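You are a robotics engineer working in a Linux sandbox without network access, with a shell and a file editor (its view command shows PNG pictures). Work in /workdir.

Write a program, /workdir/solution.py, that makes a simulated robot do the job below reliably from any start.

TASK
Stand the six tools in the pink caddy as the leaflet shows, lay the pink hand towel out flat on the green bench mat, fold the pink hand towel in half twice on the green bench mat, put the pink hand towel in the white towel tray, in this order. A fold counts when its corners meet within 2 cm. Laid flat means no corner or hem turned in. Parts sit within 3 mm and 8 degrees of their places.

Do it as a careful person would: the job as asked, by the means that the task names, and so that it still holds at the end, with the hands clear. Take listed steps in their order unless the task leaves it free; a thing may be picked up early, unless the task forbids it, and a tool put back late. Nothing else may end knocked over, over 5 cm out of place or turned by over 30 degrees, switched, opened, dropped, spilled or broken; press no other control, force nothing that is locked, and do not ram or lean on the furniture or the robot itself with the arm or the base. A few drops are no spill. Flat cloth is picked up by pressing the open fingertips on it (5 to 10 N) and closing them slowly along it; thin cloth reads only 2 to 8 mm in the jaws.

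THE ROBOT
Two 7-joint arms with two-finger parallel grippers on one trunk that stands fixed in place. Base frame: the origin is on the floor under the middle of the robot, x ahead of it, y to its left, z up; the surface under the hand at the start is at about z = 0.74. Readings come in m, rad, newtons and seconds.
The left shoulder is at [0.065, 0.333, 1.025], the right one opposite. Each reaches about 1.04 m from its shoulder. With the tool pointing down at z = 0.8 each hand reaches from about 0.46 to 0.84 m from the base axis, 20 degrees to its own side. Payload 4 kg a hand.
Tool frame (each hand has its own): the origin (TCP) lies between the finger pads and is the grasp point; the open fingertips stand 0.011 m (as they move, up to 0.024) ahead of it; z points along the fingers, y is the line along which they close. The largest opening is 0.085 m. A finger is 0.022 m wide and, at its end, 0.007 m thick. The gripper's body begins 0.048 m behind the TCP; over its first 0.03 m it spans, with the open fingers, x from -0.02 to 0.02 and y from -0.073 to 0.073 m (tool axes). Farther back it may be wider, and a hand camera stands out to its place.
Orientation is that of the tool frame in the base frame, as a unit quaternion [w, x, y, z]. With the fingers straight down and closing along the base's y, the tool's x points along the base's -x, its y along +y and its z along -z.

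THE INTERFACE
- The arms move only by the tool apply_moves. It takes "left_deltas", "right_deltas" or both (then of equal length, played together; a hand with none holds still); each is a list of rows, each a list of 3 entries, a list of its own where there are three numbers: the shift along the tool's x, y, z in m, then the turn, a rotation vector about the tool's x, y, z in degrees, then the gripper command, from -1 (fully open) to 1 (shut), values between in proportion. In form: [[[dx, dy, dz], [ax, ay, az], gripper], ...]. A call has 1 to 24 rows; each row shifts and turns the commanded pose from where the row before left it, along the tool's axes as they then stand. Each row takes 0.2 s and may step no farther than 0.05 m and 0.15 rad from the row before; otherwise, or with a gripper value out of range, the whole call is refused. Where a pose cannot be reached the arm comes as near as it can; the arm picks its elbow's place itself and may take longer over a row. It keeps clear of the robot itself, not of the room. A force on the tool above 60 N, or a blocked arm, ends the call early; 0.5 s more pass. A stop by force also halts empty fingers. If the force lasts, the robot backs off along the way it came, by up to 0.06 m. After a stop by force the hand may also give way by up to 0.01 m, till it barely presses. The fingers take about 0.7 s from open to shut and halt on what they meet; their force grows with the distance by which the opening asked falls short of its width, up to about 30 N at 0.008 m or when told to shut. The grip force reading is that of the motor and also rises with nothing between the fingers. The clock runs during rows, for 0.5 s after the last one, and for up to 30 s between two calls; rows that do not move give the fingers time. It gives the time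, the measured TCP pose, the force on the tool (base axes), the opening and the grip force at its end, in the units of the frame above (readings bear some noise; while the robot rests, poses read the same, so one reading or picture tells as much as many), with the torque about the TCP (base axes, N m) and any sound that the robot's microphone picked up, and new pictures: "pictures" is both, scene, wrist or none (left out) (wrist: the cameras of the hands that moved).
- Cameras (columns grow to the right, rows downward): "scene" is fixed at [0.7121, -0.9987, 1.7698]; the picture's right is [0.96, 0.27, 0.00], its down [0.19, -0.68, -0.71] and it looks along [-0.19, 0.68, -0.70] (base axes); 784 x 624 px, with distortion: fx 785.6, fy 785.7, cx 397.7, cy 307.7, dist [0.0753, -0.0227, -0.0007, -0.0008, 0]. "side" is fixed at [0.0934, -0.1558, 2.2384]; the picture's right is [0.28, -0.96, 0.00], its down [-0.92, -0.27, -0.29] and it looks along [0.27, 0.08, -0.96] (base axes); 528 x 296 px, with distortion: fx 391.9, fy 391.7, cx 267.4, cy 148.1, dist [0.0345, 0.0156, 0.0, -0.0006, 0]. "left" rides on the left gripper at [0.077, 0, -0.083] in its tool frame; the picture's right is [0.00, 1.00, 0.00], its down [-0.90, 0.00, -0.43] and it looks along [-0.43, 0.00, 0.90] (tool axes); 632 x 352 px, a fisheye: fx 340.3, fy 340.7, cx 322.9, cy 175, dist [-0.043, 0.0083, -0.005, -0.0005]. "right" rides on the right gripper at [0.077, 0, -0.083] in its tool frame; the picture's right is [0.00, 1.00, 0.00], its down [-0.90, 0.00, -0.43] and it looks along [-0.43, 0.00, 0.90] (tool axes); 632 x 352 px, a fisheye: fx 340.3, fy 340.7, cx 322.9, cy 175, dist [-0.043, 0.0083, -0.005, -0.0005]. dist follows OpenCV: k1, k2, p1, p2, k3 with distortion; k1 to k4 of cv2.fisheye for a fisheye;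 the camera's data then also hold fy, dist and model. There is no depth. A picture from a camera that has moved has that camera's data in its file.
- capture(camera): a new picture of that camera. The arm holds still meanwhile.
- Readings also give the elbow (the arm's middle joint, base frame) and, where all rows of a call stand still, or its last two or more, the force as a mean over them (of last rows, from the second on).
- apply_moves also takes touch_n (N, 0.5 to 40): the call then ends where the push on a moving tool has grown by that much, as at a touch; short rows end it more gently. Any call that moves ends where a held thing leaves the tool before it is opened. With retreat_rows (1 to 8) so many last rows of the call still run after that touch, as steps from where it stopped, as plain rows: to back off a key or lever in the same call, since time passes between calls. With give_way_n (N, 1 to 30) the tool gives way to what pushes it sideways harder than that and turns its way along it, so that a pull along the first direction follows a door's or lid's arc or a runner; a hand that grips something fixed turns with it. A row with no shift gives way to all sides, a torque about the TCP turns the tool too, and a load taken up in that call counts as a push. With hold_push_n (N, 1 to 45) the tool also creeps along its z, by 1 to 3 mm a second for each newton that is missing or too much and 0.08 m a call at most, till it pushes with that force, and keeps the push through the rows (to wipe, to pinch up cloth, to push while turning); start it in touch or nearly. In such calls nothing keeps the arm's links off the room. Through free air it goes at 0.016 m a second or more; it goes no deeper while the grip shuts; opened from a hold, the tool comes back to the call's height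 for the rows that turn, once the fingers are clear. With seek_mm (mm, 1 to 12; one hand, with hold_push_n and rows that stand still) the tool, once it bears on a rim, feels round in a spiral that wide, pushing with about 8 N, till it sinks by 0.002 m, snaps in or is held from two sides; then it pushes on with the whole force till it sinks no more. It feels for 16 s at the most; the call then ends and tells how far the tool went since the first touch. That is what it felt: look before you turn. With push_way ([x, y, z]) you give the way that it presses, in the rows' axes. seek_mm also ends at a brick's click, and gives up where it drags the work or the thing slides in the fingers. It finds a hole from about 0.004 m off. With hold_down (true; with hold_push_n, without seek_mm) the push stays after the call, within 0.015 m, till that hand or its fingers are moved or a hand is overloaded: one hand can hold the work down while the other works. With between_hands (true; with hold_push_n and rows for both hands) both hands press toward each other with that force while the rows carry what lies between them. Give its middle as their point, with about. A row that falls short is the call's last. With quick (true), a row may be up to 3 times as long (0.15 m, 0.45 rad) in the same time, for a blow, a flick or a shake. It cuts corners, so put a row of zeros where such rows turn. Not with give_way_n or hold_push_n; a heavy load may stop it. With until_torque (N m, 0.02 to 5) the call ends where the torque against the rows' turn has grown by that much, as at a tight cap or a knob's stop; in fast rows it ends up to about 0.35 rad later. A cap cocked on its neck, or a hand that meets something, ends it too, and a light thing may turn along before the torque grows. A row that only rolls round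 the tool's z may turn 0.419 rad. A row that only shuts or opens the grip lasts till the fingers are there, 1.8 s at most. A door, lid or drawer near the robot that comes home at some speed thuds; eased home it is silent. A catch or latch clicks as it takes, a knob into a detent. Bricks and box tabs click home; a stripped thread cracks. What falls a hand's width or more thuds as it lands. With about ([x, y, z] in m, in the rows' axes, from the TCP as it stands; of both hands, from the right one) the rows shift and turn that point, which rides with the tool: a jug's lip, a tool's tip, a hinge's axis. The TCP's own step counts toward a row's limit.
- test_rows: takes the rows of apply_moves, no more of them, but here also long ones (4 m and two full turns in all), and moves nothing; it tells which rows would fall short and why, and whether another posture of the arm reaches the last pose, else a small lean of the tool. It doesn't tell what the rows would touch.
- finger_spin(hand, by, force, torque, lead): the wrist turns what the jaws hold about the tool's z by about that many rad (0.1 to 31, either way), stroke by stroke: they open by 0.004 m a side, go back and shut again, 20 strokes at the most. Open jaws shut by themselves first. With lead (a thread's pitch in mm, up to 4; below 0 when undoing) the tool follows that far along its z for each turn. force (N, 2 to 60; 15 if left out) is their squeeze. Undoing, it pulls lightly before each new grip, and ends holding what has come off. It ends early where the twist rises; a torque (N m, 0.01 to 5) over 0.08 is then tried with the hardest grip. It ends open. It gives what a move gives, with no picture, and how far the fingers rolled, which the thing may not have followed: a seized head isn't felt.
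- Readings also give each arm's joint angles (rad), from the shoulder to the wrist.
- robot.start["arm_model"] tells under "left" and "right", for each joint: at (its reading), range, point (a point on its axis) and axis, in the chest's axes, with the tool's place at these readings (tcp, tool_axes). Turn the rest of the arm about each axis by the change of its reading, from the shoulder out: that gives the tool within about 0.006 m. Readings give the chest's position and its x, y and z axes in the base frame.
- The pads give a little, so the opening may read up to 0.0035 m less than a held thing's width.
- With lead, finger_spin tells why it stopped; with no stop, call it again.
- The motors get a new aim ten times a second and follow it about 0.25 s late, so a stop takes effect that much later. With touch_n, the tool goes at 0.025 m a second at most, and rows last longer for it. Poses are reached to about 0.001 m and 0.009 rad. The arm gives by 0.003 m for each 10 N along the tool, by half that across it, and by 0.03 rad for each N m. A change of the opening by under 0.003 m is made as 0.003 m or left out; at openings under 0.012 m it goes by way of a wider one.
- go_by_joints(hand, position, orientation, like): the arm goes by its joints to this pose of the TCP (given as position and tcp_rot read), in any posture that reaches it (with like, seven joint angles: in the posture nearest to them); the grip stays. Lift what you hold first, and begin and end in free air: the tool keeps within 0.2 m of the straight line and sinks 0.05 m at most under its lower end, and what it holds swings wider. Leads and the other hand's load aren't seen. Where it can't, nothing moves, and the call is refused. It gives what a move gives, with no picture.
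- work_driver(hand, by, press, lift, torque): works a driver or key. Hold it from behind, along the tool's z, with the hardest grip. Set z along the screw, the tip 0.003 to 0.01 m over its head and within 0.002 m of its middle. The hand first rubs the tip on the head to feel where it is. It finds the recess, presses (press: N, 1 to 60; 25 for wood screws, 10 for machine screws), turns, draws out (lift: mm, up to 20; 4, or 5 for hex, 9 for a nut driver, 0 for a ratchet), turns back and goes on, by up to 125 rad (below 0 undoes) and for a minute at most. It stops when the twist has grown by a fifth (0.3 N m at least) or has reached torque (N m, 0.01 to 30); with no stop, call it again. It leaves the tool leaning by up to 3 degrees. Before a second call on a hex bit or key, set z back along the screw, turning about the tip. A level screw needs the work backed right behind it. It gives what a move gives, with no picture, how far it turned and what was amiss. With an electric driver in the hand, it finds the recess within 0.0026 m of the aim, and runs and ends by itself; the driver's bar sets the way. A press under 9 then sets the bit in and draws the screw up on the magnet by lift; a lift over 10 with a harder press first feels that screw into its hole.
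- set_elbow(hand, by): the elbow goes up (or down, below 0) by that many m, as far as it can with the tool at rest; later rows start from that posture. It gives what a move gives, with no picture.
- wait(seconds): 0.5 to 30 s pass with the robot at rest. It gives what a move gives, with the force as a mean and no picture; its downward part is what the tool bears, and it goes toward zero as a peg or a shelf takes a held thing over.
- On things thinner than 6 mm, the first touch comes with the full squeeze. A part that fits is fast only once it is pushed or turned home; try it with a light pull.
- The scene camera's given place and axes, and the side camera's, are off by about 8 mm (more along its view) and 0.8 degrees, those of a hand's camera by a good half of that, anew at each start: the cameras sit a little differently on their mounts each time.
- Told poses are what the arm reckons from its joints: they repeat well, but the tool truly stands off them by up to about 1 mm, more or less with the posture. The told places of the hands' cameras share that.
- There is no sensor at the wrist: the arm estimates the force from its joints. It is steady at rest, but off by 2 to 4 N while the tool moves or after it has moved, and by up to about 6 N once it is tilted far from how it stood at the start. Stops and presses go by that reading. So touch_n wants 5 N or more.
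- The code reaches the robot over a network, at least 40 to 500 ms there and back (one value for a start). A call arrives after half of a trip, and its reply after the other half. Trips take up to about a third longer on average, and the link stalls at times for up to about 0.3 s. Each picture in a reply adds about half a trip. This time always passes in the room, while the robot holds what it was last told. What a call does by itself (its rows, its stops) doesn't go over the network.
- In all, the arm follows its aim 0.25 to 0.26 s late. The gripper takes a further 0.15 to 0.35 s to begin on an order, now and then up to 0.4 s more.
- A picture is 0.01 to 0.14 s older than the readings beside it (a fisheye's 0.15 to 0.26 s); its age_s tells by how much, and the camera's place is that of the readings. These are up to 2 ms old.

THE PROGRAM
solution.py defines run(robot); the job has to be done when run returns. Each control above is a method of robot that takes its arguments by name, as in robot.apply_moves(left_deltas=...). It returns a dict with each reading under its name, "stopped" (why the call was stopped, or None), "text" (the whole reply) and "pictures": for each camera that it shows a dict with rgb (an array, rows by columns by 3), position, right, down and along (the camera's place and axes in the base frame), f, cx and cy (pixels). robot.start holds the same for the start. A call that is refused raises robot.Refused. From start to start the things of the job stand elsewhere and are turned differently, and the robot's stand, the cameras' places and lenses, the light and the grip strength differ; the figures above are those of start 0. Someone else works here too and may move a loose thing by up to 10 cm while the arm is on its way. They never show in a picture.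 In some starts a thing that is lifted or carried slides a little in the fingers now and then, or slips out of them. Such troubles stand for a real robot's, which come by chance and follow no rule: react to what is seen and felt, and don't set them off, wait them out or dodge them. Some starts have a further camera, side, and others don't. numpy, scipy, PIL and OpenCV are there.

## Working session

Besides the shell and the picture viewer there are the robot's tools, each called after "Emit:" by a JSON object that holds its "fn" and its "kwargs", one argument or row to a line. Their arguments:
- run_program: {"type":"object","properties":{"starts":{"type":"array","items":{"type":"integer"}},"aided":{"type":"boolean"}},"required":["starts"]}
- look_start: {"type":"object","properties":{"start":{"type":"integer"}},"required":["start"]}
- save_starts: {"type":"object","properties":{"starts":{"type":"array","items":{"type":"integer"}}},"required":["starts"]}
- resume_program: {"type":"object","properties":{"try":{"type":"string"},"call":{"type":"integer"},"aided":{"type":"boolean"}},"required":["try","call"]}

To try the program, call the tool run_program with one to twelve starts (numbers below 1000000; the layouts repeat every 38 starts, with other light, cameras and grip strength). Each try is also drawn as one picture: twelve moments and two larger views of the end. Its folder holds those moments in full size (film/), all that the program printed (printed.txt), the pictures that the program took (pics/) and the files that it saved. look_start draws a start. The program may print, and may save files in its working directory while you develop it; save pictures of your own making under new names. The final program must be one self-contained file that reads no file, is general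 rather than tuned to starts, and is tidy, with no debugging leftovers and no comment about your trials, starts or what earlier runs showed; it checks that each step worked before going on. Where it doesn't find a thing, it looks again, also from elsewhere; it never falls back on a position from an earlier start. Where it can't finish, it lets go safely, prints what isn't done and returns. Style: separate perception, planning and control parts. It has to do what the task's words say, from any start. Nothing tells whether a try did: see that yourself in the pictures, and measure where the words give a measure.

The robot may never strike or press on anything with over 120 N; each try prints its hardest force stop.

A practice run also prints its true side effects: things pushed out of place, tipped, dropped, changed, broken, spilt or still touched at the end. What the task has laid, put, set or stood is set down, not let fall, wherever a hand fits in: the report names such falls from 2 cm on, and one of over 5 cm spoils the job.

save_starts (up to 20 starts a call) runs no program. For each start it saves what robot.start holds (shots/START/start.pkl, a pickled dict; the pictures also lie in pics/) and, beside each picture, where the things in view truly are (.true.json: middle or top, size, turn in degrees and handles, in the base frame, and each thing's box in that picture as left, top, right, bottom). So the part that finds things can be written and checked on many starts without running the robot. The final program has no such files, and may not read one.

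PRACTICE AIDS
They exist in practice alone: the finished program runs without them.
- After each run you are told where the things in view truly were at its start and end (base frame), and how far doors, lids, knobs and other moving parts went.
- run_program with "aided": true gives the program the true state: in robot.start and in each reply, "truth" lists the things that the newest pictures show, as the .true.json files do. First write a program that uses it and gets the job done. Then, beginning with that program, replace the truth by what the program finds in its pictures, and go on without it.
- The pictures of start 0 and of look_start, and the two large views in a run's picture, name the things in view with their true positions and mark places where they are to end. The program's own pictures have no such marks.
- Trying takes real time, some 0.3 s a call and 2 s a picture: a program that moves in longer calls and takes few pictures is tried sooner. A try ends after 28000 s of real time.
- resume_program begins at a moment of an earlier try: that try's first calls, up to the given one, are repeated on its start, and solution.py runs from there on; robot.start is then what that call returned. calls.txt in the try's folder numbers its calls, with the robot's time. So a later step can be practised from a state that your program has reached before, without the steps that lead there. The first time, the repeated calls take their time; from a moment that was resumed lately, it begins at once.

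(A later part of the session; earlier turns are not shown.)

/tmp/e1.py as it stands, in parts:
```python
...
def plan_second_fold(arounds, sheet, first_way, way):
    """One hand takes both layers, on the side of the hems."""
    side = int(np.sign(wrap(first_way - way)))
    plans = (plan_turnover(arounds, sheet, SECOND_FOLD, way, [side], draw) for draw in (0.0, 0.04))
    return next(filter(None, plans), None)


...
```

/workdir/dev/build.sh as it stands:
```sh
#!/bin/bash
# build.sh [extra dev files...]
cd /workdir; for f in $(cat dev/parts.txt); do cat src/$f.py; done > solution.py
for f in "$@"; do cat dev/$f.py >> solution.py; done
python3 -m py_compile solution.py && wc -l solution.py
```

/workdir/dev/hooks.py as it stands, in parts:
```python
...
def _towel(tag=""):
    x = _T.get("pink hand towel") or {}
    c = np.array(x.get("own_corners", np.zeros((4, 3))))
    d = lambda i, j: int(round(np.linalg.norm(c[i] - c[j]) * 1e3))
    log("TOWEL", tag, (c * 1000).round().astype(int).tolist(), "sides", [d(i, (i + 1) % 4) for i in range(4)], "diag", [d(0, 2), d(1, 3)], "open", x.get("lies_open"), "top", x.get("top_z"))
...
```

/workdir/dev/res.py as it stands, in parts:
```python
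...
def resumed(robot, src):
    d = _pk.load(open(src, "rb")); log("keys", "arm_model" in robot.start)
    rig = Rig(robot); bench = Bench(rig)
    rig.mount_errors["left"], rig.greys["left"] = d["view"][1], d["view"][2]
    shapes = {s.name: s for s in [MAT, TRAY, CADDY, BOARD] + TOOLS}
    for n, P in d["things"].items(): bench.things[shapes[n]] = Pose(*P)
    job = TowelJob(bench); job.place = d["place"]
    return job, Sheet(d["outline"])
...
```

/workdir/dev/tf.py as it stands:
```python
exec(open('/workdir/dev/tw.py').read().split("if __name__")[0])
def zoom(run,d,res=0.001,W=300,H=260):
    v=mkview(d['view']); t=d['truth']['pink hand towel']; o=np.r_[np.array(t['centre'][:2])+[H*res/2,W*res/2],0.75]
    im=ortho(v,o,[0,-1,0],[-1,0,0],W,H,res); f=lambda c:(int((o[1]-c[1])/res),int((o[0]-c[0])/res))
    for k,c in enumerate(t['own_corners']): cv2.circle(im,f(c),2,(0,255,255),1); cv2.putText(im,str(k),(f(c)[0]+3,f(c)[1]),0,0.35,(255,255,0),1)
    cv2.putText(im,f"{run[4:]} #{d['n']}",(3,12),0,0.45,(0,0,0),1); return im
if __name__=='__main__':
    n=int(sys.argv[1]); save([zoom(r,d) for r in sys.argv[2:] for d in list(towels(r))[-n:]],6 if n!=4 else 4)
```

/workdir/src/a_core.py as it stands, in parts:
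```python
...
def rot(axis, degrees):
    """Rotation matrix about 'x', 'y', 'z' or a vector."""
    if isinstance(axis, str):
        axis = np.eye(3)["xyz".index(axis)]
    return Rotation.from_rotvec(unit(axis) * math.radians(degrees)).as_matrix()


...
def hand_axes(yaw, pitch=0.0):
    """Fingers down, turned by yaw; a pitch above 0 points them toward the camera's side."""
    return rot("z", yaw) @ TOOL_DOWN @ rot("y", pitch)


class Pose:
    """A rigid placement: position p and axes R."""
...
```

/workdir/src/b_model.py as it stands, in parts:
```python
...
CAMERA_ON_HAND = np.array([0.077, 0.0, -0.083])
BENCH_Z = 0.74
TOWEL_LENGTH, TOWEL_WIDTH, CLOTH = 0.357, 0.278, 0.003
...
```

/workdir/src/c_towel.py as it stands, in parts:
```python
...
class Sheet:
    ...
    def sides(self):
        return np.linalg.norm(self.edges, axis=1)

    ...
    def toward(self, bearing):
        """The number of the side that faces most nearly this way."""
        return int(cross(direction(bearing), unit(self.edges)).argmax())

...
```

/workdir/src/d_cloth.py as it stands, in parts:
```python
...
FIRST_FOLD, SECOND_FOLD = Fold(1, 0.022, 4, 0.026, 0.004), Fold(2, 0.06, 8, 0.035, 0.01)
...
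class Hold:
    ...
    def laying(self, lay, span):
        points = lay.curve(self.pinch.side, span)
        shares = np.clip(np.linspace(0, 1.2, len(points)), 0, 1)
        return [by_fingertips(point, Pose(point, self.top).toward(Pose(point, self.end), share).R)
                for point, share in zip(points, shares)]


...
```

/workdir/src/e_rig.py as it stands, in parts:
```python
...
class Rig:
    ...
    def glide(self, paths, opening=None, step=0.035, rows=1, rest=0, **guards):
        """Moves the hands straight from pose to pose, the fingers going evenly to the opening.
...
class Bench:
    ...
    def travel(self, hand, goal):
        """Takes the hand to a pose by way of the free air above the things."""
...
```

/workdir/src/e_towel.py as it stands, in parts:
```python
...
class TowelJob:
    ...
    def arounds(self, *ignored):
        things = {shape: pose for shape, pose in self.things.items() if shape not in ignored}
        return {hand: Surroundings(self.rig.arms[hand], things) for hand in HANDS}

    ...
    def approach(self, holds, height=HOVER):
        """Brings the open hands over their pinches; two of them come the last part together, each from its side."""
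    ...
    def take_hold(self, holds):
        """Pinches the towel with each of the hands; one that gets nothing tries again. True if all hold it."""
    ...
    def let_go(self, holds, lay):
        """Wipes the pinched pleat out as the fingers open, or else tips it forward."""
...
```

Emit:
{"fn": "run_program", "kwargs": {
  "starts": [1,4,7,8,20,22,24,26],
  "aided": true
}}

```text
start 1: the program ran to its end; ended at 408 s after 132 calls; force stops 0; side effects: none; picture: runs/044_start1/film.png
truly, at the start (base frame, m): manicure caddy middle [0.704, 0.212, 0.76], turned -62.0 degrees; almond oil bottle middle [0.503, 0.072, 0.78], turned 151.0 degrees; shine block middle [0.565, 0.293, 0.785], turned -59.0 degrees; glass nail file middle [0.508, 0.148, 0.806], turned -90.0 degrees; dusting brush middle [0.449, 0.173, 0.789], turned 29.0 degrees; corrector pen middle [0.509, 0.23, 0.8], turned -90.0 degrees; balm stick middle [0.508, 0.27, 0.781], turned -90.0 degrees; pink hand towel middle [0.581, -0.135, 0.756], its own corners [[0.567, -0.107, 0.743], [0.521, -0.209, 0.743], [0.729, -0.183, 0.743], [0.679, 0.009, 0.745]], 47% lying open; green bench mat top [0.638, -0.12, 0.74], turned -90.0 degrees; towel tray top [0.624, -0.375, 0.744], turned -110.0 degrees; left manicure caddy parts board middle [0.508, 0.21, 0.752], turned -90.0 degrees; white towel tray middle [0.624, -0.375, 0.755], turned -110.0 degrees
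truly, at the end (base frame, m): manicure caddy middle [0.704, 0.212, 0.76], turned -62.0 degrees; almond oil bottle middle [0.503, 0.072, 0.78], turned 151.0 degrees; shine block middle [0.565, 0.293, 0.785], turned -59.0 degrees; glass nail file middle [0.508, 0.148, 0.806], turned -90.0 degrees; dusting brush middle [0.449, 0.173, 0.789], turned 29.0 degrees; corrector pen middle [0.509, 0.23, 0.8], turned -90.0 degrees; balm stick middle [0.508, 0.27, 0.781], turned -90.0 degrees; pink hand towel middle [0.629, -0.352, 0.762], its own corners [[0.73, -0.32, 0.763], [0.721, -0.311, 0.77], [0.704, -0.328, 0.771], [0.716, -0.305, 0.78]], 24% lying open; green bench mat top [0.638, -0.12, 0.74], turned -90.0 degrees; towel tray top [0.623, -0.386, 0.744], turned -107.0 degrees; white towel tray middle [0.623, -0.386, 0.755], turned -107.0 degrees

start 4: the program ran to its end; ended at 388 s after 132 calls; force stops 0; side effects: none; picture: runs/044_start4/film.png
truly, at the start (base frame, m): manicure caddy middle [0.609, 0.422, 0.76], turned 173.0 degrees; almond oil bottle middle [0.35, 0.253, 0.78], turned -128.0 degrees; shine block middle [0.427, 0.246, 0.789], turned -87.0 degrees; glass nail file middle [0.425, 0.286, 0.806], turned -87.0 degrees; dusting brush middle [0.417, 0.451, 0.793], turned -87.0 degrees; corrector pen middle [0.422, 0.368, 0.8], turned -87.0 degrees; balm stick middle [0.419, 0.408, 0.781], turned -87.0 degrees; pink hand towel middle [0.513, -0.022, 0.759], its own corners [[0.512, 0.018, 0.743], [0.422, -0.074, 0.743], [0.625, -0.108, 0.743], [0.646, 0.084, 0.744]], 40% lying open; green bench mat top [0.538, 0.03, 0.74], turned -90.0 degrees; towel tray top [0.492, -0.213, 0.744], turned -98.0 degrees; left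 manicure caddy parts board middle [0.422, 0.348, 0.752], turned -87.0 degrees; white towel tray middle [0.492, -0.213, 0.755], turned -98.0 degrees
truly, at the end (base frame, m): manicure caddy middle [0.609, 0.422, 0.76], turned 173.0 degrees; almond oil bottle middle [0.35, 0.253, 0.78], turned -128.0 degrees; shine block middle [0.427, 0.246, 0.789], turned -87.0 degrees; glass nail file middle [0.425, 0.286, 0.806], turned -87.0 degrees; dusting brush middle [0.417, 0.451, 0.793], turned -87.0 degrees; corrector pen middle [0.422, 0.368, 0.8], turned -87.0 degrees; balm stick middle [0.419, 0.408, 0.781], turned -87.0 degrees; pink hand towel middle [0.497, -0.201, 0.759], its own corners [[0.588, -0.143, 0.752], [0.581, -0.138, 0.759], [0.572, -0.159, 0.766], [0.58, -0.137, 0.749]], 25% lying open; green bench mat top [0.538, 0.03, 0.74], turned -90.0 degrees; towel tray top [0.491, -0.215, 0.744], turned -99.0 degrees; white towel tray middle [0.491, -0.215, 0.755], turned -99.0 degrees

start 7: the program ran to its end; ended at 473 s after 158 calls; force stops 0; side effects: none; picture: runs/044_start7/film.png
truly, at the start (base frame, m): manicure caddy middle [0.675, 0.449, 0.76], turned -104.0 degrees; almond oil bottle middle [0.449, 0.415, 0.78], turned -90.0 degrees; shine block middle [0.452, 0.342, 0.785], turned 103.0 degrees; glass nail file middle [0.508, 0.348, 0.806], turned -90.0 degrees; dusting brush middle [0.56, 0.452, 0.789], turned 18.0 degrees; corrector pen middle [0.509, 0.43, 0.8], turned -90.0 degrees; balm stick middle [0.508, 0.47, 0.781], turned -90.0 degrees; pink hand towel middle [0.617, 0.053, 0.758], its own corners [[0.597, 0.086, 0.743], [0.569, -0.037, 0.743], [0.775, 0.042, 0.743], [0.624, 0.177, 0.746]],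 36% lying open; green bench mat top [0.638, 0.08, 0.74], turned -90.0 degrees; towel tray top [0.659, -0.255, 0.744], turned -98.0 degrees; left manicure caddy parts board middle [0.508, 0.41, 0.752], turned -90.0 degrees
truly, at the end (base frame, m): manicure caddy middle [0.675, 0.449, 0.76], turned -104.0 degrees; almond oil bottle middle [0.449, 0.415, 0.78], turned -90.0 degrees; shine block middle [0.452, 0.342, 0.785], turned 103.0 degrees; glass nail file middle [0.508, 0.348, 0.806], turned -90.0 degrees; dusting brush middle [0.56, 0.452, 0.789], turned 18.0 degrees; corrector pen middle [0.509, 0.43, 0.8], turned -90.0 degrees; balm stick middle [0.508, 0.47, 0.781], turned -90.0 degrees; pink hand towel middle [0.665, -0.23, 0.763], its own corners [[0.767, -0.199, 0.751], [0.751, -0.179, 0.758], [0.736, -0.198, 0.766], [0.742, -0.162, 0.782]], 24% lying open; green bench mat top [0.638, 0.08, 0.74], turned -90.0 degrees; towel tray top [0.659, -0.255, 0.744], turned -98.0 degrees; white towel tray middle [0.659, -0.255, 0.755], turned -98.0 degrees

start 8: the program ran to its end; ended at 354 s after 138 calls; force stops 0; side effects: none; picture: runs/044_start8/film.png
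truly, at the start (base frame, m): manicure caddy middle [0.575, 0.276, 0.76], turned 84.0 degrees; almond oil bottle middle [0.408, 0.289, 0.784], turned -90.0 degrees; shine block middle [0.355, 0.313, 0.785], turned 0.0 degrees; glass nail file middle [0.408, 0.248, 0.806], turned -90.0 degrees; dusting brush middle [0.467, 0.341, 0.789], turned -90.0 degrees; corrector pen middle [0.409, 0.33, 0.8], turned -90.0 degrees; balm stick middle [0.408, 0.37, 0.781], turned -90.0 degrees; pink hand towel middle [0.475, -0.088, 0.76], its own corners [[0.477, -0.051, 0.743], [0.402, -0.155, 0.743], [0.6, -0.199, 0.743], [0.529, 0.027, 0.757]], 38% lying open; green bench mat top [0.538, -0.02, 0.74], turned -90.0 degrees; towel tray top [0.532, -0.347, 0.744], turned -68.0 degrees; left manicure caddy parts board middle [0.408, 0.31, 0.752], turned -90.0 degrees; white towel tray middle [0.532, -0.347, 0.755], turned -68.0 degrees
truly, at the end (base frame, m): manicure caddy middle [0.575, 0.276, 0.76], turned 84.0 degrees; almond oil bottle middle [0.408, 0.289, 0.784], turned -90.0 degrees; shine block middle [0.355, 0.313, 0.785], turned 0.0 degrees; glass nail file middle [0.408, 0.248, 0.806], turned -90.0 degrees; dusting brush middle [0.467, 0.341, 0.789], turned -90.0 degrees; corrector pen middle [0.409, 0.33, 0.8], turned -90.0 degrees; balm stick middle [0.408, 0.37, 0.781], turned -90.0 degrees; pink hand towel middle [0.532, -0.336, 0.759], its own corners [[0.432, -0.311, 0.747], [0.442, -0.314, 0.769], [0.429, -0.308, 0.758], [0.426, -0.31, 0.753]], 24% lying open; green bench mat top [0.538, -0.02, 0.74], turned -90.0 degrees; towel tray top [0.532, -0.347, 0.744], turned -68.0 degrees; white towel tray middle [0.532, -0.347, 0.755], turned -68.0 degrees

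start 20: the program ran to its end; ended at 362 s after 134 calls; force stops 0; side effects: none; picture: runs/044_start20/film.png
truly, at the start (base frame, m): manicure caddy middle [0.5, 0.222, 0.76], turned 86.0 degrees; almond oil bottle middle [0.308, 0.189, 0.784], turned -90.0 degrees; shine block middle [0.248, 0.203, 0.785], turned 133.0 degrees; glass nail file middle [0.308, 0.148, 0.806], turned -90.0 degrees; dusting brush middle [0.368, 0.261, 0.789], turned -24.0 degrees; corrector pen middle [0.309, 0.23, 0.8], turned -90.0 degrees; balm stick middle [0.308, 0.27, 0.781], turned -90.0 degrees; pink hand towel middle [0.37, -0.181, 0.758], its own corners [[0.367, -0.139, 0.743], [0.286, -0.239, 0.743], [0.471, -0.261, 0.755], [0.497, -0.067, 0.744]], 40% lying open; green bench mat top [0.438, -0.12, 0.74], turned -90.0 degrees; towel tray top [0.415, -0.416, 0.744], turned -62.0 degrees; manicure caddy leaflet middle [0.788, -0.12, 0.873], turned -72.0 degrees; left manicure caddy parts board middle [0.308, 0.21, 0.752], turned -90.0 degrees; white towel tray middle [0.415, -0.416, 0.755], turned -62.0 degrees
truly, at the end (base frame, m): manicure caddy middle [0.5, 0.222, 0.76], turned 86.0 degrees; almond oil bottle middle [0.308, 0.189, 0.784], turned -90.0 degrees; shine block middle [0.248, 0.203, 0.785], turned 133.0 degrees; glass nail file middle [0.308, 0.148, 0.806], turned -90.0 degrees; dusting brush middle [0.368, 0.261, 0.789], turned -24.0 degrees; corrector pen middle [0.309, 0.23, 0.8], turned -90.0 degrees; balm stick middle [0.308, 0.27, 0.781], turned -90.0 degrees; pink hand towel middle [0.405, -0.4, 0.761], its own corners [[0.453, -0.3, 0.75], [0.435, -0.302, 0.761], [0.434, -0.325, 0.766], [0.43, -0.295, 0.752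]], 26% lying open; green bench mat top [0.438, -0.12, 0.74], turned -90.0 degrees; towel tray top [0.415, -0.418, 0.744], turned -62.0 degrees; white towel tray middle [0.415, -0.418, 0.755], turned -62.0 degrees

start 22: the program ran to its end; ended at 396 s after 132 calls; force stops 0; side effects: none; picture: runs/044_start22/film.png
truly, at the start (base frame, m): manicure caddy middle [0.675, 0.201, 0.76], turned 79.0 degrees; almond oil bottle middle [0.566, 0.322, 0.78], turned 136.0 degrees; shine block middle [0.45, 0.283, 0.785], turned 49.0 degrees; glass nail file middle [0.508, 0.198, 0.806], turned -90.0 degrees; dusting brush middle [0.438, 0.422, 0.789], turned 30.0 degrees; corrector pen middle [0.509, 0.28, 0.8], turned -90.0 degrees; balm stick middle [0.508, 0.32, 0.781], turned -90.0 degrees; pink hand towel middle [0.567, -0.069, 0.758], its own corners [[0.546, -0.049, 0.743], [0.545, -0.164, 0.744], [0.738, -0.074, 0.743], [0.601, 0.087, 0.745]], 43% lying open; green bench mat top [0.638, -0.07, 0.74], turned -90.0 degrees; towel tray top [0.595, -0.395, 0.744], turned -115.0 degrees; left manicure caddy parts board middle [0.508, 0.26, 0.752], turned -90.0 degrees; white towel tray middle [0.595, -0.395, 0.755], turned -115.0 degrees
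truly, at the end (base frame, m): manicure caddy middle [0.675, 0.201, 0.76], turned 79.0 degrees; almond oil bottle middle [0.566, 0.322, 0.78], turned 136.0 degrees; shine block middle [0.45, 0.283, 0.785], turned 49.0 degrees; glass nail file middle [0.508, 0.198, 0.806], turned -90.0 degrees; dusting brush middle [0.438, 0.422, 0.789], turned 30.0 degrees; corrector pen middle [0.509, 0.28, 0.8], turned -90.0 degrees; balm stick middle [0.508, 0.32, 0.781], turned -90.0 degrees; pink hand towel middle [0.612, -0.371, 0.762], its own corners [[0.714, -0.389, 0.748], [0.708, -0.346, 0.76], [0.685, -0.349, 0.767], [0.719, -0.343, 0.759]], 24% lying open; green bench mat top [0.638, -0.07, 0.74], turned -90.0 degrees; towel tray top [0.595, -0.395, 0.744], turned -115.0 degrees; white towel tray middle [0.595, -0.395, 0.755], turned -115.0 degrees

start 24: the program ran to its end; ended at 352 s after 111 calls; force stops 0; side effects: none; picture: runs/044_start24/film.png
truly, at the start (base frame, m): manicure caddy middle [0.573, 0.343, 0.76], turned 90.0 degrees; almond oil bottle middle [0.352, 0.248, 0.78], turned 87.0 degrees; shine block middle [0.413, 0.123, 0.789], turned -94.0 degrees; glass nail file middle [0.416, 0.163, 0.806], turned -94.0 degrees; dusting brush middle [0.466, 0.127, 0.789], turned -142.0 degrees; corrector pen middle [0.423, 0.245, 0.8], turned -94.0 degrees; balm stick middle [0.424, 0.285, 0.781], turned -94.0 degrees; pink hand towel middle [0.46, -0.14, 0.759], its own corners [[0.454, -0.104, 0.743], [0.386, -0.21, 0.743], [0.575, -0.218, 0.759], [0.589, -0.026, 0.744]], 40% lying open; green bench mat top [0.538, -0.12, 0.74], turned -90.0 degrees; towel tray top [0.507, -0.337, 0.744], turned -84.0 degrees; left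 manicure caddy parts board middle [0.42, 0.225, 0.752], turned -94.0 degrees; white towel tray middle [0.507, -0.337, 0.755], turned -84.0 degrees; manicure caddy leaflet middle [0.875, -0.037, 0.873], turned -74.0 degrees
truly, at the end (base frame, m): manicure caddy middle [0.573, 0.343, 0.76], turned 90.0 degrees; almond oil bottle middle [0.352, 0.248, 0.78], turned 87.0 degrees; shine block middle [0.413, 0.123, 0.789], turned -94.0 degrees; glass nail file middle [0.416, 0.163, 0.806], turned -94.0 degrees; dusting brush middle [0.466, 0.127, 0.789], turned -142.0 degrees; corrector pen middle [0.423, 0.245, 0.8], turned -94.0 degrees; balm stick middle [0.424, 0.285, 0.781], turned -94.0 degrees; pink hand towel middle [0.51, -0.33, 0.759], its own corners [[0.418, -0.265, 0.753], [0.42, -0.285, 0.751], [0.429, -0.274, 0.747], [0.431, -0.278, 0.77]], 24% lying open; green bench mat top [0.538, -0.12, 0.74], turned -90.0 degrees; towel tray top [0.504, -0.35, 0.744], turned -87.0 degrees; white towel tray middle [0.504, -0.35, 0.755], turned -87.0 degrees

start 26: the program ran to its end; ended at 383 s after 134 calls; force stops 0; side effects: none; picture: runs/044_start26/film.png
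truly, at the start (base frame, m): manicure caddy middle [0.549, 0.162, 0.76], turned 170.0 degrees; almond oil bottle middle [0.372, 0.308, 0.78], turned 107.0 degrees; shine block middle [0.379, 0.231, 0.785], turned 175.0 degrees; glass nail file middle [0.331, 0.159, 0.806], turned -85.0 degrees; dusting brush middle [0.316, 0.323, 0.793], turned -85.0 degrees; corrector pen middle [0.325, 0.241, 0.8], turned -85.0 degrees; balm stick middle [0.32, 0.281, 0.781], turned -85.0 degrees; pink hand towel middle [0.463, -0.076, 0.757], its own corners [[0.451, -0.045, 0.743], [0.399, -0.153, 0.744], [0.603, -0.122, 0.743], [0.562, 0.069, 0.745]], 45% lying open; green bench mat top [0.488, -0.07, 0.74], turned -90.0 degrees; towel tray top [0.474, -0.334, 0.744], turned -118.0 degrees; left manicure caddy parts board middle [0.325, 0.221, 0.752], turned -85.0 degrees; white towel tray middle [0.474, -0.334, 0.755], turned -118.0 degrees; manicure caddy leaflet middle [0.831, -0.06, 0.873], turned -91.0 degrees
truly, at the end (base frame, m): manicure caddy middle [0.549, 0.162, 0.76], turned 170.0 degrees; almond oil bottle middle [0.372, 0.308, 0.78], turned 107.0 degrees; shine block middle [0.379, 0.231, 0.785], turned 175.0 degrees; glass nail file middle [0.331, 0.159, 0.806], turned -85.0 degrees; dusting brush middle [0.316, 0.323, 0.793], turned -85.0 degrees; corrector pen middle [0.325, 0.241, 0.8], turned -85.0 degrees; balm stick middle [0.32, 0.281, 0.781], turned -85.0 degrees; pink hand towel middle [0.481, -0.334, 0.761], its own corners [[0.581, -0.338, 0.749], [0.586, -0.31, 0.754], [0.577, -0.324, 0.768], [0.576, -0.314, 0.749]], 24% lying open; green bench mat top [0.488, -0.07, 0.74], turned -90.0 degrees; towel tray top [0.474, -0.334, 0.744], turned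 -118.0 degrees; white towel tray middle [0.474, -0.334, 0.755], turned -118.0 degrees
```

```bash
cd /workdir && python dev/st.py '044_*' -v | sed 's/^\([0-9]*\) .*|F1/\1 |F1/'; for s in 1 4 7 8 20 22 24 26; do echo "== $s"; grep "CORNER\|calibrate" runs/044_start$s/log.txt | cut -c14-150; done
```

```text
1 |F1 w1 g4/4 la L-37,+0 R-34,+8 0.54 L+11,+6 R+24,+9 |F2 w92 g6 la +6,-13 -19,-1 -56,+27 =74 ^73 0.27 +6,-13 +20,-6 +7,+18 =31 ^49 |L4 w-111 g14 ha -2,+14 -11,+3 +10,-6 =23 ^123 la +13,+19 +9,+7 +29,-5 =29 ^59 0.24 +9,+18 +4,+7 +26,-3 =27 ^57
4 |F1 w2 g4/4 la L-40,+1 R-29,+11 0.53 L+7,+4 R+14,+11 |F2 w93 g7 la +3,-8 -32,+11 -73,+32 =86 ^82 0.28 +4,-8 +10,-6 -2,+12 =21 ^46 |L4 w-98 g18 ha -6,+5 -28,-7 -22,-10 =29 ^126 la +5,+9 +0,+0 +22,-5 =22 ^63 0.25 +5,+9 +1,+1 +23,-5 =23 ^53
7 |F1 w0 g5/5 la L-39,+2 R-34,+4 0.53 L+16,+4 R+20,+9 |F2 w92 g7 la +5,-17 -16,-8 -53,+14 =65 ^65 0.27 +5,-16 +20,-9 +6,+12 =28 ^52 |L4 w-98 g18 ha +52,+13 +25,+5 +24,-8 =53 ^127 la +24,+28 +5,+8 +24,-8 =37 ^68 0.24 +33,+30 +16,+11 +36,-1 =45 ^66
8 |F1 w179 g5/4 la L-35,-11 R-44,-3 0.52 L+15,-13 R+2,-6 |F2 w86 g8 la +7,+2 -10,-9 -48,-25 =61 ^65 0.27 +7,+2 +16,-5 +6,-16 =18 ^32 |L4 w-67 g18 ha -29,-14 -34,-11 -55,-7 =56 ^120 la -3,-5 -4,-3 +5,+8 =15 ^56 0.24 -3,-5 -4,-2 +7,+8 =16 ^46
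20 |F1 w-1 g4/5 la L-33,+6 R-25,+12 0.52 L+18,+6 R+32,+13 |F2 w90 g7 la +7,-19 -25,-14 -44,+19 =64 ^64 0.27 +6,-19 +14,-12 +1,+13 =32 ^51 |L4 w-61 g15 ha +1,+11 -14,-4 -3,-21 =32 ^134 la +9,+15 +5,-2 +24,-13 =32 ^71 0.26 +15,+18 +9,+1 +28,-11 =31 ^61
22 |F1 w-3 g4/4 la L-39,+3 R-26,+11 0.52 L+11,+6 R+23,+11 |F2 w89 g7 la +4,-14 -12,-5 -49,+29 =69 ^66 0.26 +5,-14 +26,-10 +20,+15 =33 ^49 |L4 w-116 g12 ha +53,+14 +3,+0 +12,-20 =55 ^122 la +38,+17 +7,-7 +18,-27 =48 ^60 0.24 +44,+15 +7,-9 +20,-28 =49 ^64
24 |F1 w4 g5/5 la L-32,-4 R-49,-2 0.52 L+13,-7 R-2,-6 |F2 w-89 g7 la +7,-2 -5,-16 -43,-25 =55 ^74 0.28 +6,+0 +31,-4 +22,-15 =31 ^34 |L4 w-84 g16 ha -8,-5 -15,-5 -32,+7 =33 ^122 la +10,-11 -10,-9 +4,+1 =20 ^58 0.24 +10,-10 -10,-10 +4,+2 =20 ^46
26 |F1 w0 g4/4 la L-40,+5 R-33,+7 0.52 L+1,+7 R+11,+10 |F2 w92 g7 la +7,-1 -13,+6 -56,+20 =67 ^69 0.25 +7,-1 +27,+3 +17,+12 =27 ^46 |L4 w-117 g21 ha -5,+21 -21,+12 -21,+13 =25 ^130 la +20,+17 -8,+7 +8,+6 =29 ^68 0.24 +19,+15 -8,+7 +8,+5 =28 ^56
== 1
calibrate [ 4.8 -5.   8.2  1.9 -4.7 -5.6  3.7 -3.9  4.6 -3.7 -1.3 -6.9] 1000 / 1086
calibrate [  2.3  -0.7  -0.6   3.5 -14.1  -6.9   1.    1.7   2.9] 453 / 546
calibrate [  5.1  -5.3   9.7   2.4  -3.7 -10.5   1.2   1.1   4.6] 763 / 859
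CORNER [ 1.5 -0.5] true [[2.0, -2.1]]
CORNER [2. 2.] true [[-0.5, 0.7]]
CORNER [ 5. -3.] true [[0.7, -2.1]]
CORNER [1.  3.5] true [[-0.7, 2.8]]
CORNER [ 1.5 -2. ] true [[-7.8, -2.2], [1.4, -26.5]]
CORNER [2.5 6.5] true [[-2.8, 6.3], [-8.4, -5.9]]
== 4
calibrate [  1.2  -2.7  -5.4  -3.9  -0.7  -3.1   1.6  -0.2   0.    1.7 -11.6   3.1] 1027 / 1087
calibrate [-1.1  1.2  7.5  3.3  4.2 -4.3 -5.4  0.2 -4. ] 343 / 448
calibrate [ 1.7 -3.8 -3.4 -6.7 -3.1 -0.3 -2.2  2.2 -2. ] 681 / 766
CORNER [2.5 4. ] true [[7.9, -4.3]]
CORNER [5.  0.5] true [[6.5, -1.5]]
CORNER [7. 0.] true [[2.4, -1.8]]
CORNER [-0.5  2.5] true [[-4.7, 3.3]]
CORNER [ 1.5 -7.5] true [[-6.2, -3.5], [4.1, -18.1]]
CORNER [-4.  0.] true [[-12.0, 3.8], [-15.6, -3.3]]
== 7
calibrate [ 0.4 -0.3  4.6  7.1 -3.3  5.6  1.3 -1.2 -7.9  0.8  5.8  3. ] 1007 / 1100
calibrate [ 1.7 -1.4  4.5 -4.9  7.  -8.9 -4.2 -1.6 -6.8] 561 / 606
calibrate [-0.5 -1.2  6.4  4.1 -1.   6.2 -0.9  1.5  0.8] 988 / 1024
CORNER [1.5 2. ] true [[0.5, -3.1]]
CORNER [4.5 4.5] true [[2.8, 3.5]]
CORNER [5.5 6. ] true [[0.7, 2.3]]
CORNER [0. 5.] true [[-0.0, 3.0]]
CORNER [ 3.5 -1.5] true [[-3.4, -3.8], [5.0, -24.1]]
CORNER [3.5 6. ] true [[-6.7, 5.0], [-10.2, -12.1]]
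== 8
calibrate [-1.9  4.9 -0.4 -2.5 -6.5 -2.4 -6.5  4.1 -1.  -1.2 -2.2  6.9] 959 / 1098
calibrate [  1.8  -0.8  -2.7  -1.6  -8.    9.4  -5.6   1.3 -14.9] 729 / 814
calibrate [-2.8  4.2  0.8 -3.1 -4.9  3.4 -4.1  0.6 -6.7] 1050 / 1149
CORNER [-2.  0.] true [[1.8, -4.7]]
CORNER [ 0.5 -3. ] true [[-1.2, -2.1]]
CORNER [ 2. -3.] true [[-0.7, -3.1]]
CORNER [-2.   0.5] true [[-3.3, 3.4]]
CORNER [1.5 7.5] true [[2.6, -15.0], [-9.3, 0.9]]
CORNER [ 2. 10.] true [[-11.5, 5.0], [-5.7, 7.4]]
== 20
calibrate [ 0.1  1.3 -5.3  1.4  4.8  1.8 -0.1 -2.7 -2.4 -2.9 -6.6  2.7] 1004 / 1103
calibrate [ 4.1 -2.  -4.6 -0.6 -3.4  5.3 -4.4  0.9 -8.5] 658 / 728
calibrate [ 0.5  0.5 -3.9 -0.1  1.5  5.7 -2.8  1.3 -1.9] 973 / 1030
CORNER [1.  1.5] true [[4.9, 1.0]]
CORNER [5.5 2.5] true [[6.1, -3.0]]
CORNER [ 6.5 -2. ] true [[-1.0, -3.9]]
CORNER [0.5 5. ] true [[-6.5, 1.9]]
CORNER [ 2.5 -1. ] true [[-10.2, 2.5], [1.8, -29.5]]
CORNER [-0.5  6.5] true [[-6.3, 8.4], [-12.4, -9.6]]
== 22
calibrate [-2.   2.6 -2.   3.6  2.9  3.8 -1.6  0.  -4.   7.4 -4.1 -2.7] 1035 / 1125
calibrate [-0.7  4.5 -3.9 -6.1  3.5  1.6  2.  -1.7  9.4] 793 / 894
calibrate [-1.6  1.8 -0.4  1.3  2.9 -0.2  1.2  0.6  4.1] 1006 / 1118
CORNER [4. 1.] true [[2.3, -1.4]]
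CORNER [3.  4.5] true [[3.7, 2.4]]
CORNER [2. 2.] true [[-1.9, 2.2]]
CORNER [4. 1.] true [[-1.3, 1.7]]
CORNER [ 7.  -0.5] true [[-3.7, -0.6], [6.6, -23.4]]
CORNER [1.5 6. ] true [[-3.2, 7.9], [-7.3, -4.0]]
== 24
calibrate [-1.7 -0.7 -4.7  6.6  2.2  0.7  3.2  0.8 -2.5 -1.5 -9.5 -2.5] 992 / 1086
calibrate [ 2.   1.8  6.8  2.8 10.6  2.7 -2.8  3.6 -1.7] 290 / 392
calibrate [-2.  -2.2 -3.1  1.8  2.7  2.6 -1.4  3.1  0. ] 635 / 728
CORNER [1.5 2.5] true [[-0.5, 3.0]]
CORNER [ 1.5 -1. ] true [[-3.3, -1.2]]
CORNER [5.5 2. ] true [[3.3, -1.1]]
CORNER [0.5 0.5] true [[0.8, 2.5]]
CORNER [3.  2.5] true [[-4.3, -3.4], [2.0, -16.3]]
CORNER [6.  8.5] true [[-4.1, 2.2], [-10.1, 4.3]]
== 26
calibrate [ 5.5  1.6  3.4  0.4 -5.1 -2.  -3.8 -2.5  1.8  4.7 -0.7  7.8] 940 / 1059
calibrate [-2.2  1.1  6.  -8.6  2.2 -6.6 -0.4  1.4 -1.2] 556 / 647
calibrate [ 5.7  1.   5.4 -1.7 -7.8  2.8 -2.2  0.7 -7. ] 709 / 839
CORNER [1.5 4. ] true [[-0.7, 0.6]]
CORNER [0. 4.] true [[1.6, 4.5]]
CORNER [2.5 6. ] true [[-1.1, 2.4]]
CORNER [ 3.5 -3. ] true [[0.6, -1.8]]
CORNER [ 0.5 -1. ] true [[-6.1, -1.4], [3.4, -12.8]]
CORNER [1.5 6.5] true [[-5.4, 7.1], [-12.3, 5.8]]
```

```bash
cd /workdir && python dev/tf.py 3 044_start1 044_start4 044_start7 044_start8 044_start20 044_start22 044_start24 044_start26
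```

```text
(no output)
```

View /workdir/view/v.png

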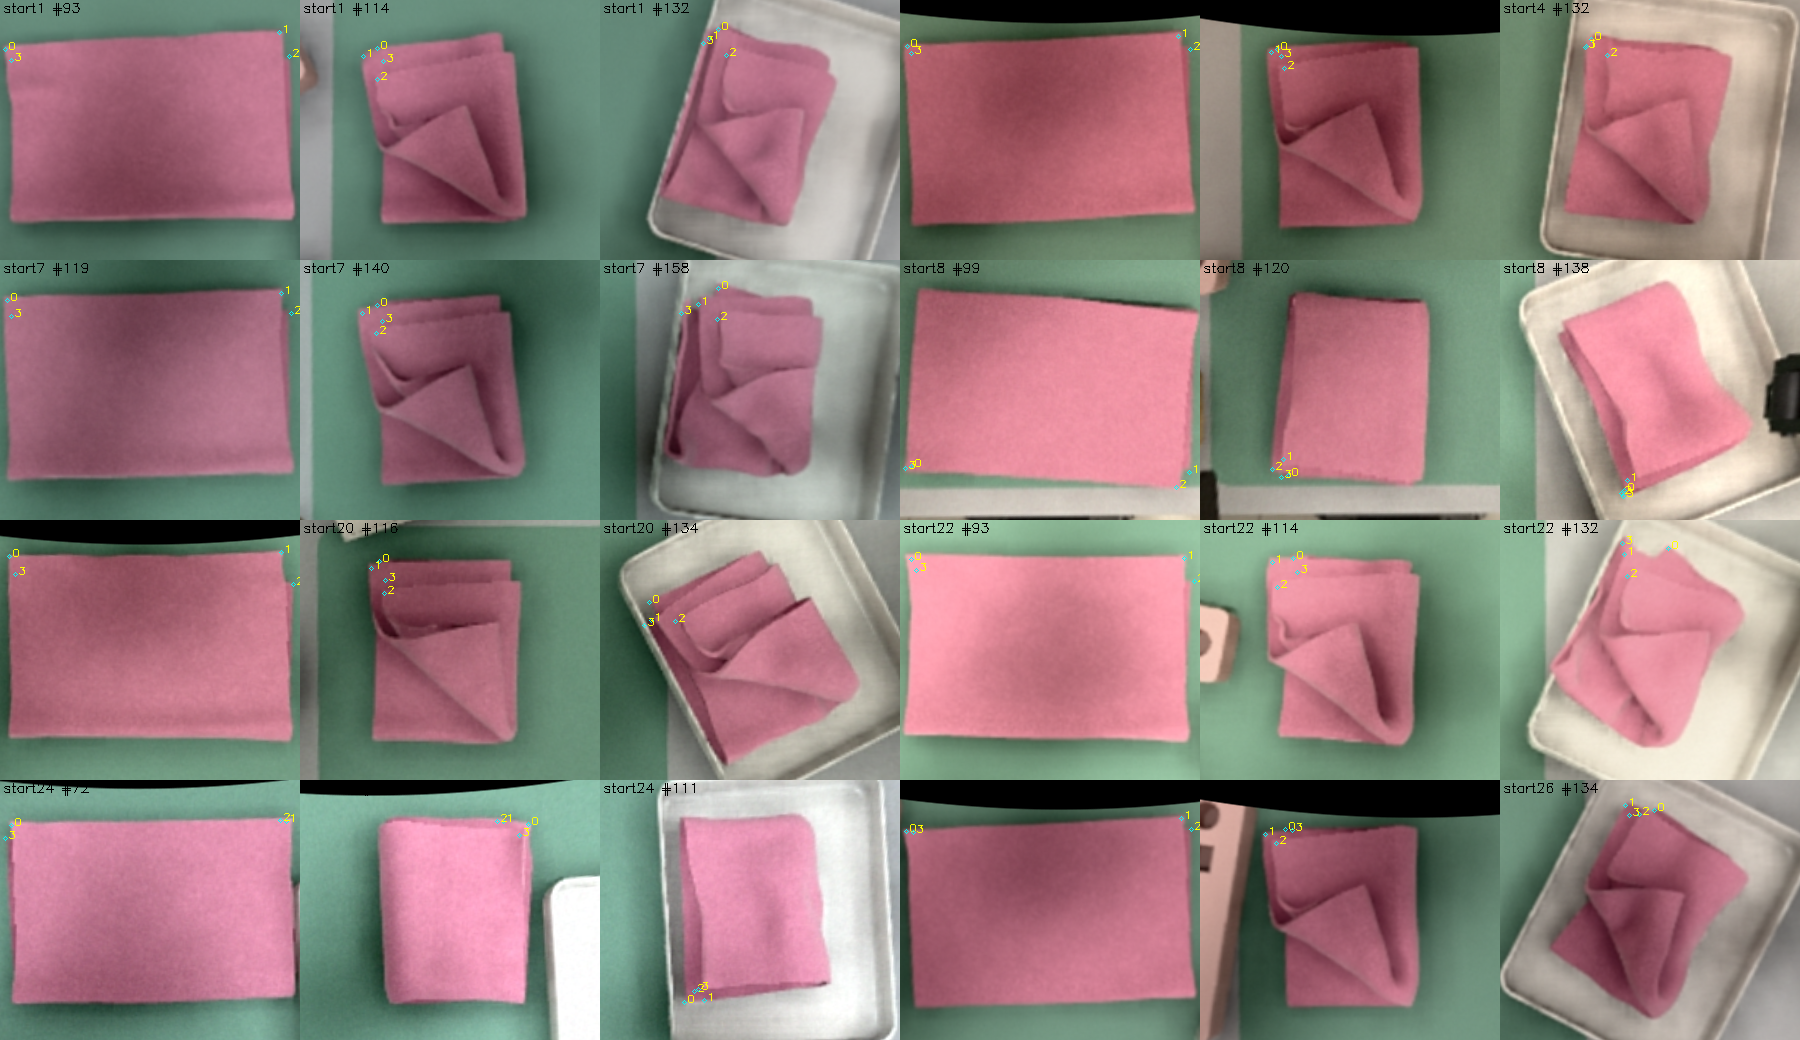

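```bash
cd /workdir && ls runs/043_start22/*.pkl runs/043_start7/*.pkl runs/044_start22/*towel.pkl runs/044_start26/*towel.pkl runs/044_start4/*towel.pkl | tr '\n' ' '; cat dev/sc.py; cat > dev/x7.py <<'P'

import dataclasses as _dc
def watch(job, sheet):
    p = np.r_[sheet.middle + [0.0, 0.04], 0.79]
    R = rot("x", -35) @ hand_axes(90, 0) if False else hand_axes(-90, -22)
    look = R @ np.array([-0.43, 0, 0.9])
    pose = Pose(p - look * 0.36 - R @ CAMERA_ON_HAND, R)
    job.bench.travel("left", pose)
def run(robot):
    job, sheet = resumed(robot, "/workdir/runs/043_start22/d%03d_towel.pkl" % CALL)
    rig = job.rig
    SECOND_FOLD.inset = np.mean(sheet.sides[[sheet.toward(90), sheet.toward(-90)]]) / 2
    holds, lay = plan_second_fold(job.arounds(), sheet, 0, 90)
    job.approach(holds); watch(job, sheet)
    job.take_hold(holds)
    for k in range(9):
        rig.glide({hand: hold.laying(lay, lay.span)[k:k + 1] for hand, hold in holds.items()}, step=0.018)
        if k > 0: rig.look("left"); _towel("k%d" % k)
    job.let_go(holds, lay); rig.look("left")
    job.look(z=BENCH_Z + 3 * CLOTH)
P
grep "TOWEL look" -B1 runs/043_start22/log.txt | cut -c1-150
```

```text
runs/043_start22/d012_carry.pkl runs/043_start22/d012_towel.pkl runs/043_start22/d034_carry.pkl runs/043_start22/d034_towel.pkl runs/043_start22/d054_carry.pkl runs/043_start22/d054_towel.pkl runs/043_start22/d072_carry.pkl runs/043_start22/d072_towel.pkl runs/043_start22/d090_towel.pkl runs/043_start7/d012_carry.pkl runs/043_start7/d012_towel.pkl runs/043_start7/d036_carry.pkl runs/043_start7/d036_towel.pkl runs/043_start7/d059_carry.pkl runs/043_start7/d059_towel.pkl runs/043_start7/d079_carry.pkl runs/043_start7/d079_towel.pkl runs/043_start7/d097_carry.pkl runs/043_start7/d097_towel.pkl runs/043_start7/d115_towel.pkl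 runs/044_start22/d026_towel.pkl runs/044_start22/d048_towel.pkl runs/044_start22/d069_towel.pkl runs/044_start22/d093_towel.pkl runs/044_start22/d114_towel.pkl runs/044_start22/d132_towel.pkl runs/044_start26/d026_towel.pkl runs/044_start26/d048_towel.pkl runs/044_start26/d071_towel.pkl runs/044_start26/d095_towel.pkl runs/044_start26/d116_towel.pkl runs/044_start26/d134_towel.pkl runs/044_start4/d026_towel.pkl runs/044_start4/d048_towel.pkl runs/044_start4/d069_towel.pkl runs/044_start4/d093_towel.pkl runs/044_start4/d114_towel.pkl runs/044_start4/d132_towel.pkl import sys,glob,json,cv2,numpy as np
# sc.py x y runs... : zoomed scene captures around a point + last hand picture
c=np.array([float(sys.argv[1]),float(sys.argv[2]),0.77]); half=110; z=2; out=[]
for run in sys.argv[3:]:
    for f in [f for f in sorted(glob.glob(f'/workdir/runs/{run}/pics/*_scene.png')) if '000_' not in f]:
        j=json.load(open(f[:-3]+'json')); im=cv2.imread(f)
        q=np.array([j['right'],j['down'],j['along']])@(c-j['position']); u,v=int(j['f']*q[0]/q[2]+j['cx']),int(j['f']*q[1]/q[2]+j['cy'])
        u=np.clip(u,half,im.shape[1]-half); v=np.clip(v,half,im.shape[0]-half)
        cr=cv2.resize(im[v-half:v+half,u-half:u+half],None,fx=z,fy=z,interpolation=cv2.INTER_CUBIC)
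        cv2.putText(cr,run[:3]+' '+f.split('/')[-1][:3],(3,14),0,0.5,(0,0,0),1); out.append(cr)
n=4
while len(out)%n: out.append(out[0]*0)
cv2.imwrite('/workdir/view/v.png',np.vstack([np.hstack(out[i:i+n]) for i in range(0,len(out),n)]))
  46.5    43   #12 capture left
  46.5    44 TOWEL look [[546, -49, 743], [545, -164, 744], [738, -74, 743], [601, 87, 745]] sides [115, 213, 211, 147] diag [194, 257] open 0.43 top 
--
 117.3   199   #34 capture left
 117.3   199 TOWEL look [[443, 70, 743], [431, -206, 743], [783, -228, 743], [799, 48, 748]] sides [276, 353, 277, 357] diag [452, 447] open 1.0 top 0
--
 181.4   317   #54 capture left
 181.4   317 TOWEL look [[746, 67, 765], [756, -203, 760], [735, -231, 743], [755, 46, 748]] sides [270, 39, 278, 28] diag [299, 249] open 0.52 top 0.
--
 223.5   400   #72 capture left
 223.5   401 TOWEL look [[760, 37, 760], [692, 6, 754], [734, 41, 780], [763, 16, 749]] sides [75, 61, 49, 24] diag [33, 72] open 0.26 top 0.78
--
 276.9   513   #90 capture left
 276.9   513 TOWEL look [[687, -344, 766], [638, -365, 758], [683, -359, 790], [699, -351, 751]] sides [54, 56, 43, 20] diag [29, 63] open 0.23 top 0.
```

```bash
cd /workdir && sed -i 's/% CALL/% 54/; s/    R = rot("x", -35) @ hand_axes(90, 0) if False else hand_axes(-90, -22)/    R = hand_axes(-90, -25)/' dev/x7.py && dev/build.sh hooks film res x7
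```

```text
2472 solution.py
```

Emit:
{"fn": "resume_program", "kwargs": {
  "try": "043_start22",
  "call": 54,
  "aided": true
}}

```text
start 22: the program ran to its end; ended at 241 s after 36 calls; force stops 0; side effects: none; picture: runs/045_start22/film.png
truly, at the start (base frame, m): manicure caddy middle [0.675, 0.201, 0.76], turned 79.0 degrees; almond oil bottle middle [0.566, 0.322, 0.78], turned 136.0 degrees; shine block middle [0.45, 0.283, 0.785], turned 49.0 degrees; glass nail file middle [0.508, 0.198, 0.806], turned -90.0 degrees; dusting brush middle [0.438, 0.422, 0.789], turned 30.0 degrees; corrector pen middle [0.509, 0.28, 0.8], turned -90.0 degrees; balm stick middle [0.508, 0.32, 0.781], turned -90.0 degrees; pink hand towel middle [0.567, -0.069, 0.758], its own corners [[0.546, -0.049, 0.743], [0.545, -0.164, 0.744], [0.738, -0.074, 0.743], [0.601, 0.087, 0.745]], 43% lying open; green bench mat top [0.638, -0.07, 0.74], turned -90.0 degrees; towel tray top [0.595, -0.395, 0.744], turned -115.0 degrees; left manicure caddy parts board middle [0.508, 0.26, 0.752], turned -90.0 degrees; white towel tray middle [0.595, -0.395, 0.755], turned -115.0 degrees
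truly, at the end (base frame, m): manicure caddy middle [0.675, 0.201, 0.76], turned 79.0 degrees; almond oil bottle middle [0.566, 0.322, 0.78], turned 136.0 degrees; shine block middle [0.45, 0.283, 0.785], turned 49.0 degrees; glass nail file middle [0.508, 0.198, 0.806], turned -90.0 degrees; dusting brush middle [0.438, 0.422, 0.789], turned 30.0 degrees; corrector pen middle [0.509, 0.28, 0.8], turned -90.0 degrees; balm stick middle [0.508, 0.32, 0.781], turned -90.0 degrees; pink hand towel middle [0.666, -0.028, 0.754], its own corners [[0.754, 0.042, 0.764], [0.681, 0.003, 0.753], [0.725, 0.045, 0.785], [0.76, 0.021, 0.748]], 27% lying open; green bench mat top [0.638, -0.07, 0.74], turned -90.0 degrees; towel tray top [0.595, -0.395, 0.744], turned -115.0 degrees; white towel tray middle [0.595, -0.395, 0.755], turned -115.0 degrees
```

```bash
cd /workdir && grep "TOWEL" runs/045_start22/log.txt | cut -c14-120; cat > dev/hp.py <<'P'
import sys,glob,cv2,numpy as np
# hp.py run cam x0 y0 w h cols first last : crops of hand pictures
run,cam=sys.argv[1:3]; x,y,w,h,n,a,b=map(int,sys.argv[3:10])
out=[]
for f in sorted(glob.glob(f'/workdir/runs/{run}/pics/*_{cam}.png'))[a:b]:
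    im=cv2.imread(f)[y:y+h,x:x+w].copy(); cv2.putText(im,f.split('/')[-1][:3],(3,14),0,0.5,(0,0,0),1); out.append(im)
while len(out)%n: out.append(out[0]*0)
cv2.imwrite('/workdir/view/v.png',np.vstack([np.hstack(out[i:i+n]) for i in range(0,len(out),n)]))
P
ls runs/045_start22/pics | grep png | tr '\n' ' '; python dev/hp.py 045_start22 left 140 0 360 290 3 0 9
```

```text
TOWEL k1 [[753, 42, 764], [753, -205, 800], [714, -230, 785], [760, 21, 748]] sides [250, 49, 258, 27] diag
TOWEL k2 [[753, 42, 764], [754, -179, 831], [713, -209, 817], [760, 21, 748]] sides [231, 53, 245, 27] diag
TOWEL k3 [[753, 42, 764], [688, -87, 817], [712, -179, 837], [760, 21, 748]] sides [154, 97, 224, 27] diag 
TOWEL k4 [[753, 42, 764], [687, -61, 814], [709, -144, 845], [760, 21, 748]] sides [132, 91, 198, 27] diag 
TOWEL k5 [[753, 42, 764], [681, -33, 804], [710, -106, 842], [760, 21, 748]] sides [111, 87, 166, 27] diag 
TOWEL k6 [[753, 42, 764], [678, -13, 785], [710, -74, 828], [760, 21, 748]] sides [95, 81, 134, 27] diag [1
TOWEL k7 [[753, 42, 764], [676, -4, 761], [712, -52, 805], [760, 21, 748]] sides [90, 74, 104, 27] diag [11
TOWEL k8 [[753, 42, 764], [681, 2, 754], [718, -38, 775], [760, 21, 748]] sides [83, 58, 77, 27] diag [88, 
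TOWEL look [[754, 42, 764], [681, 3, 753], [725, 45, 785], [760, 21, 748]] sides [83, 69, 56, 27] diag [36,
076_left.png 092_left.png 094_left.png 096_left.png 098_left.png 100_left.png 103_left.png 105_left.png 107_left.png 113_left.png 117_left.png 
```

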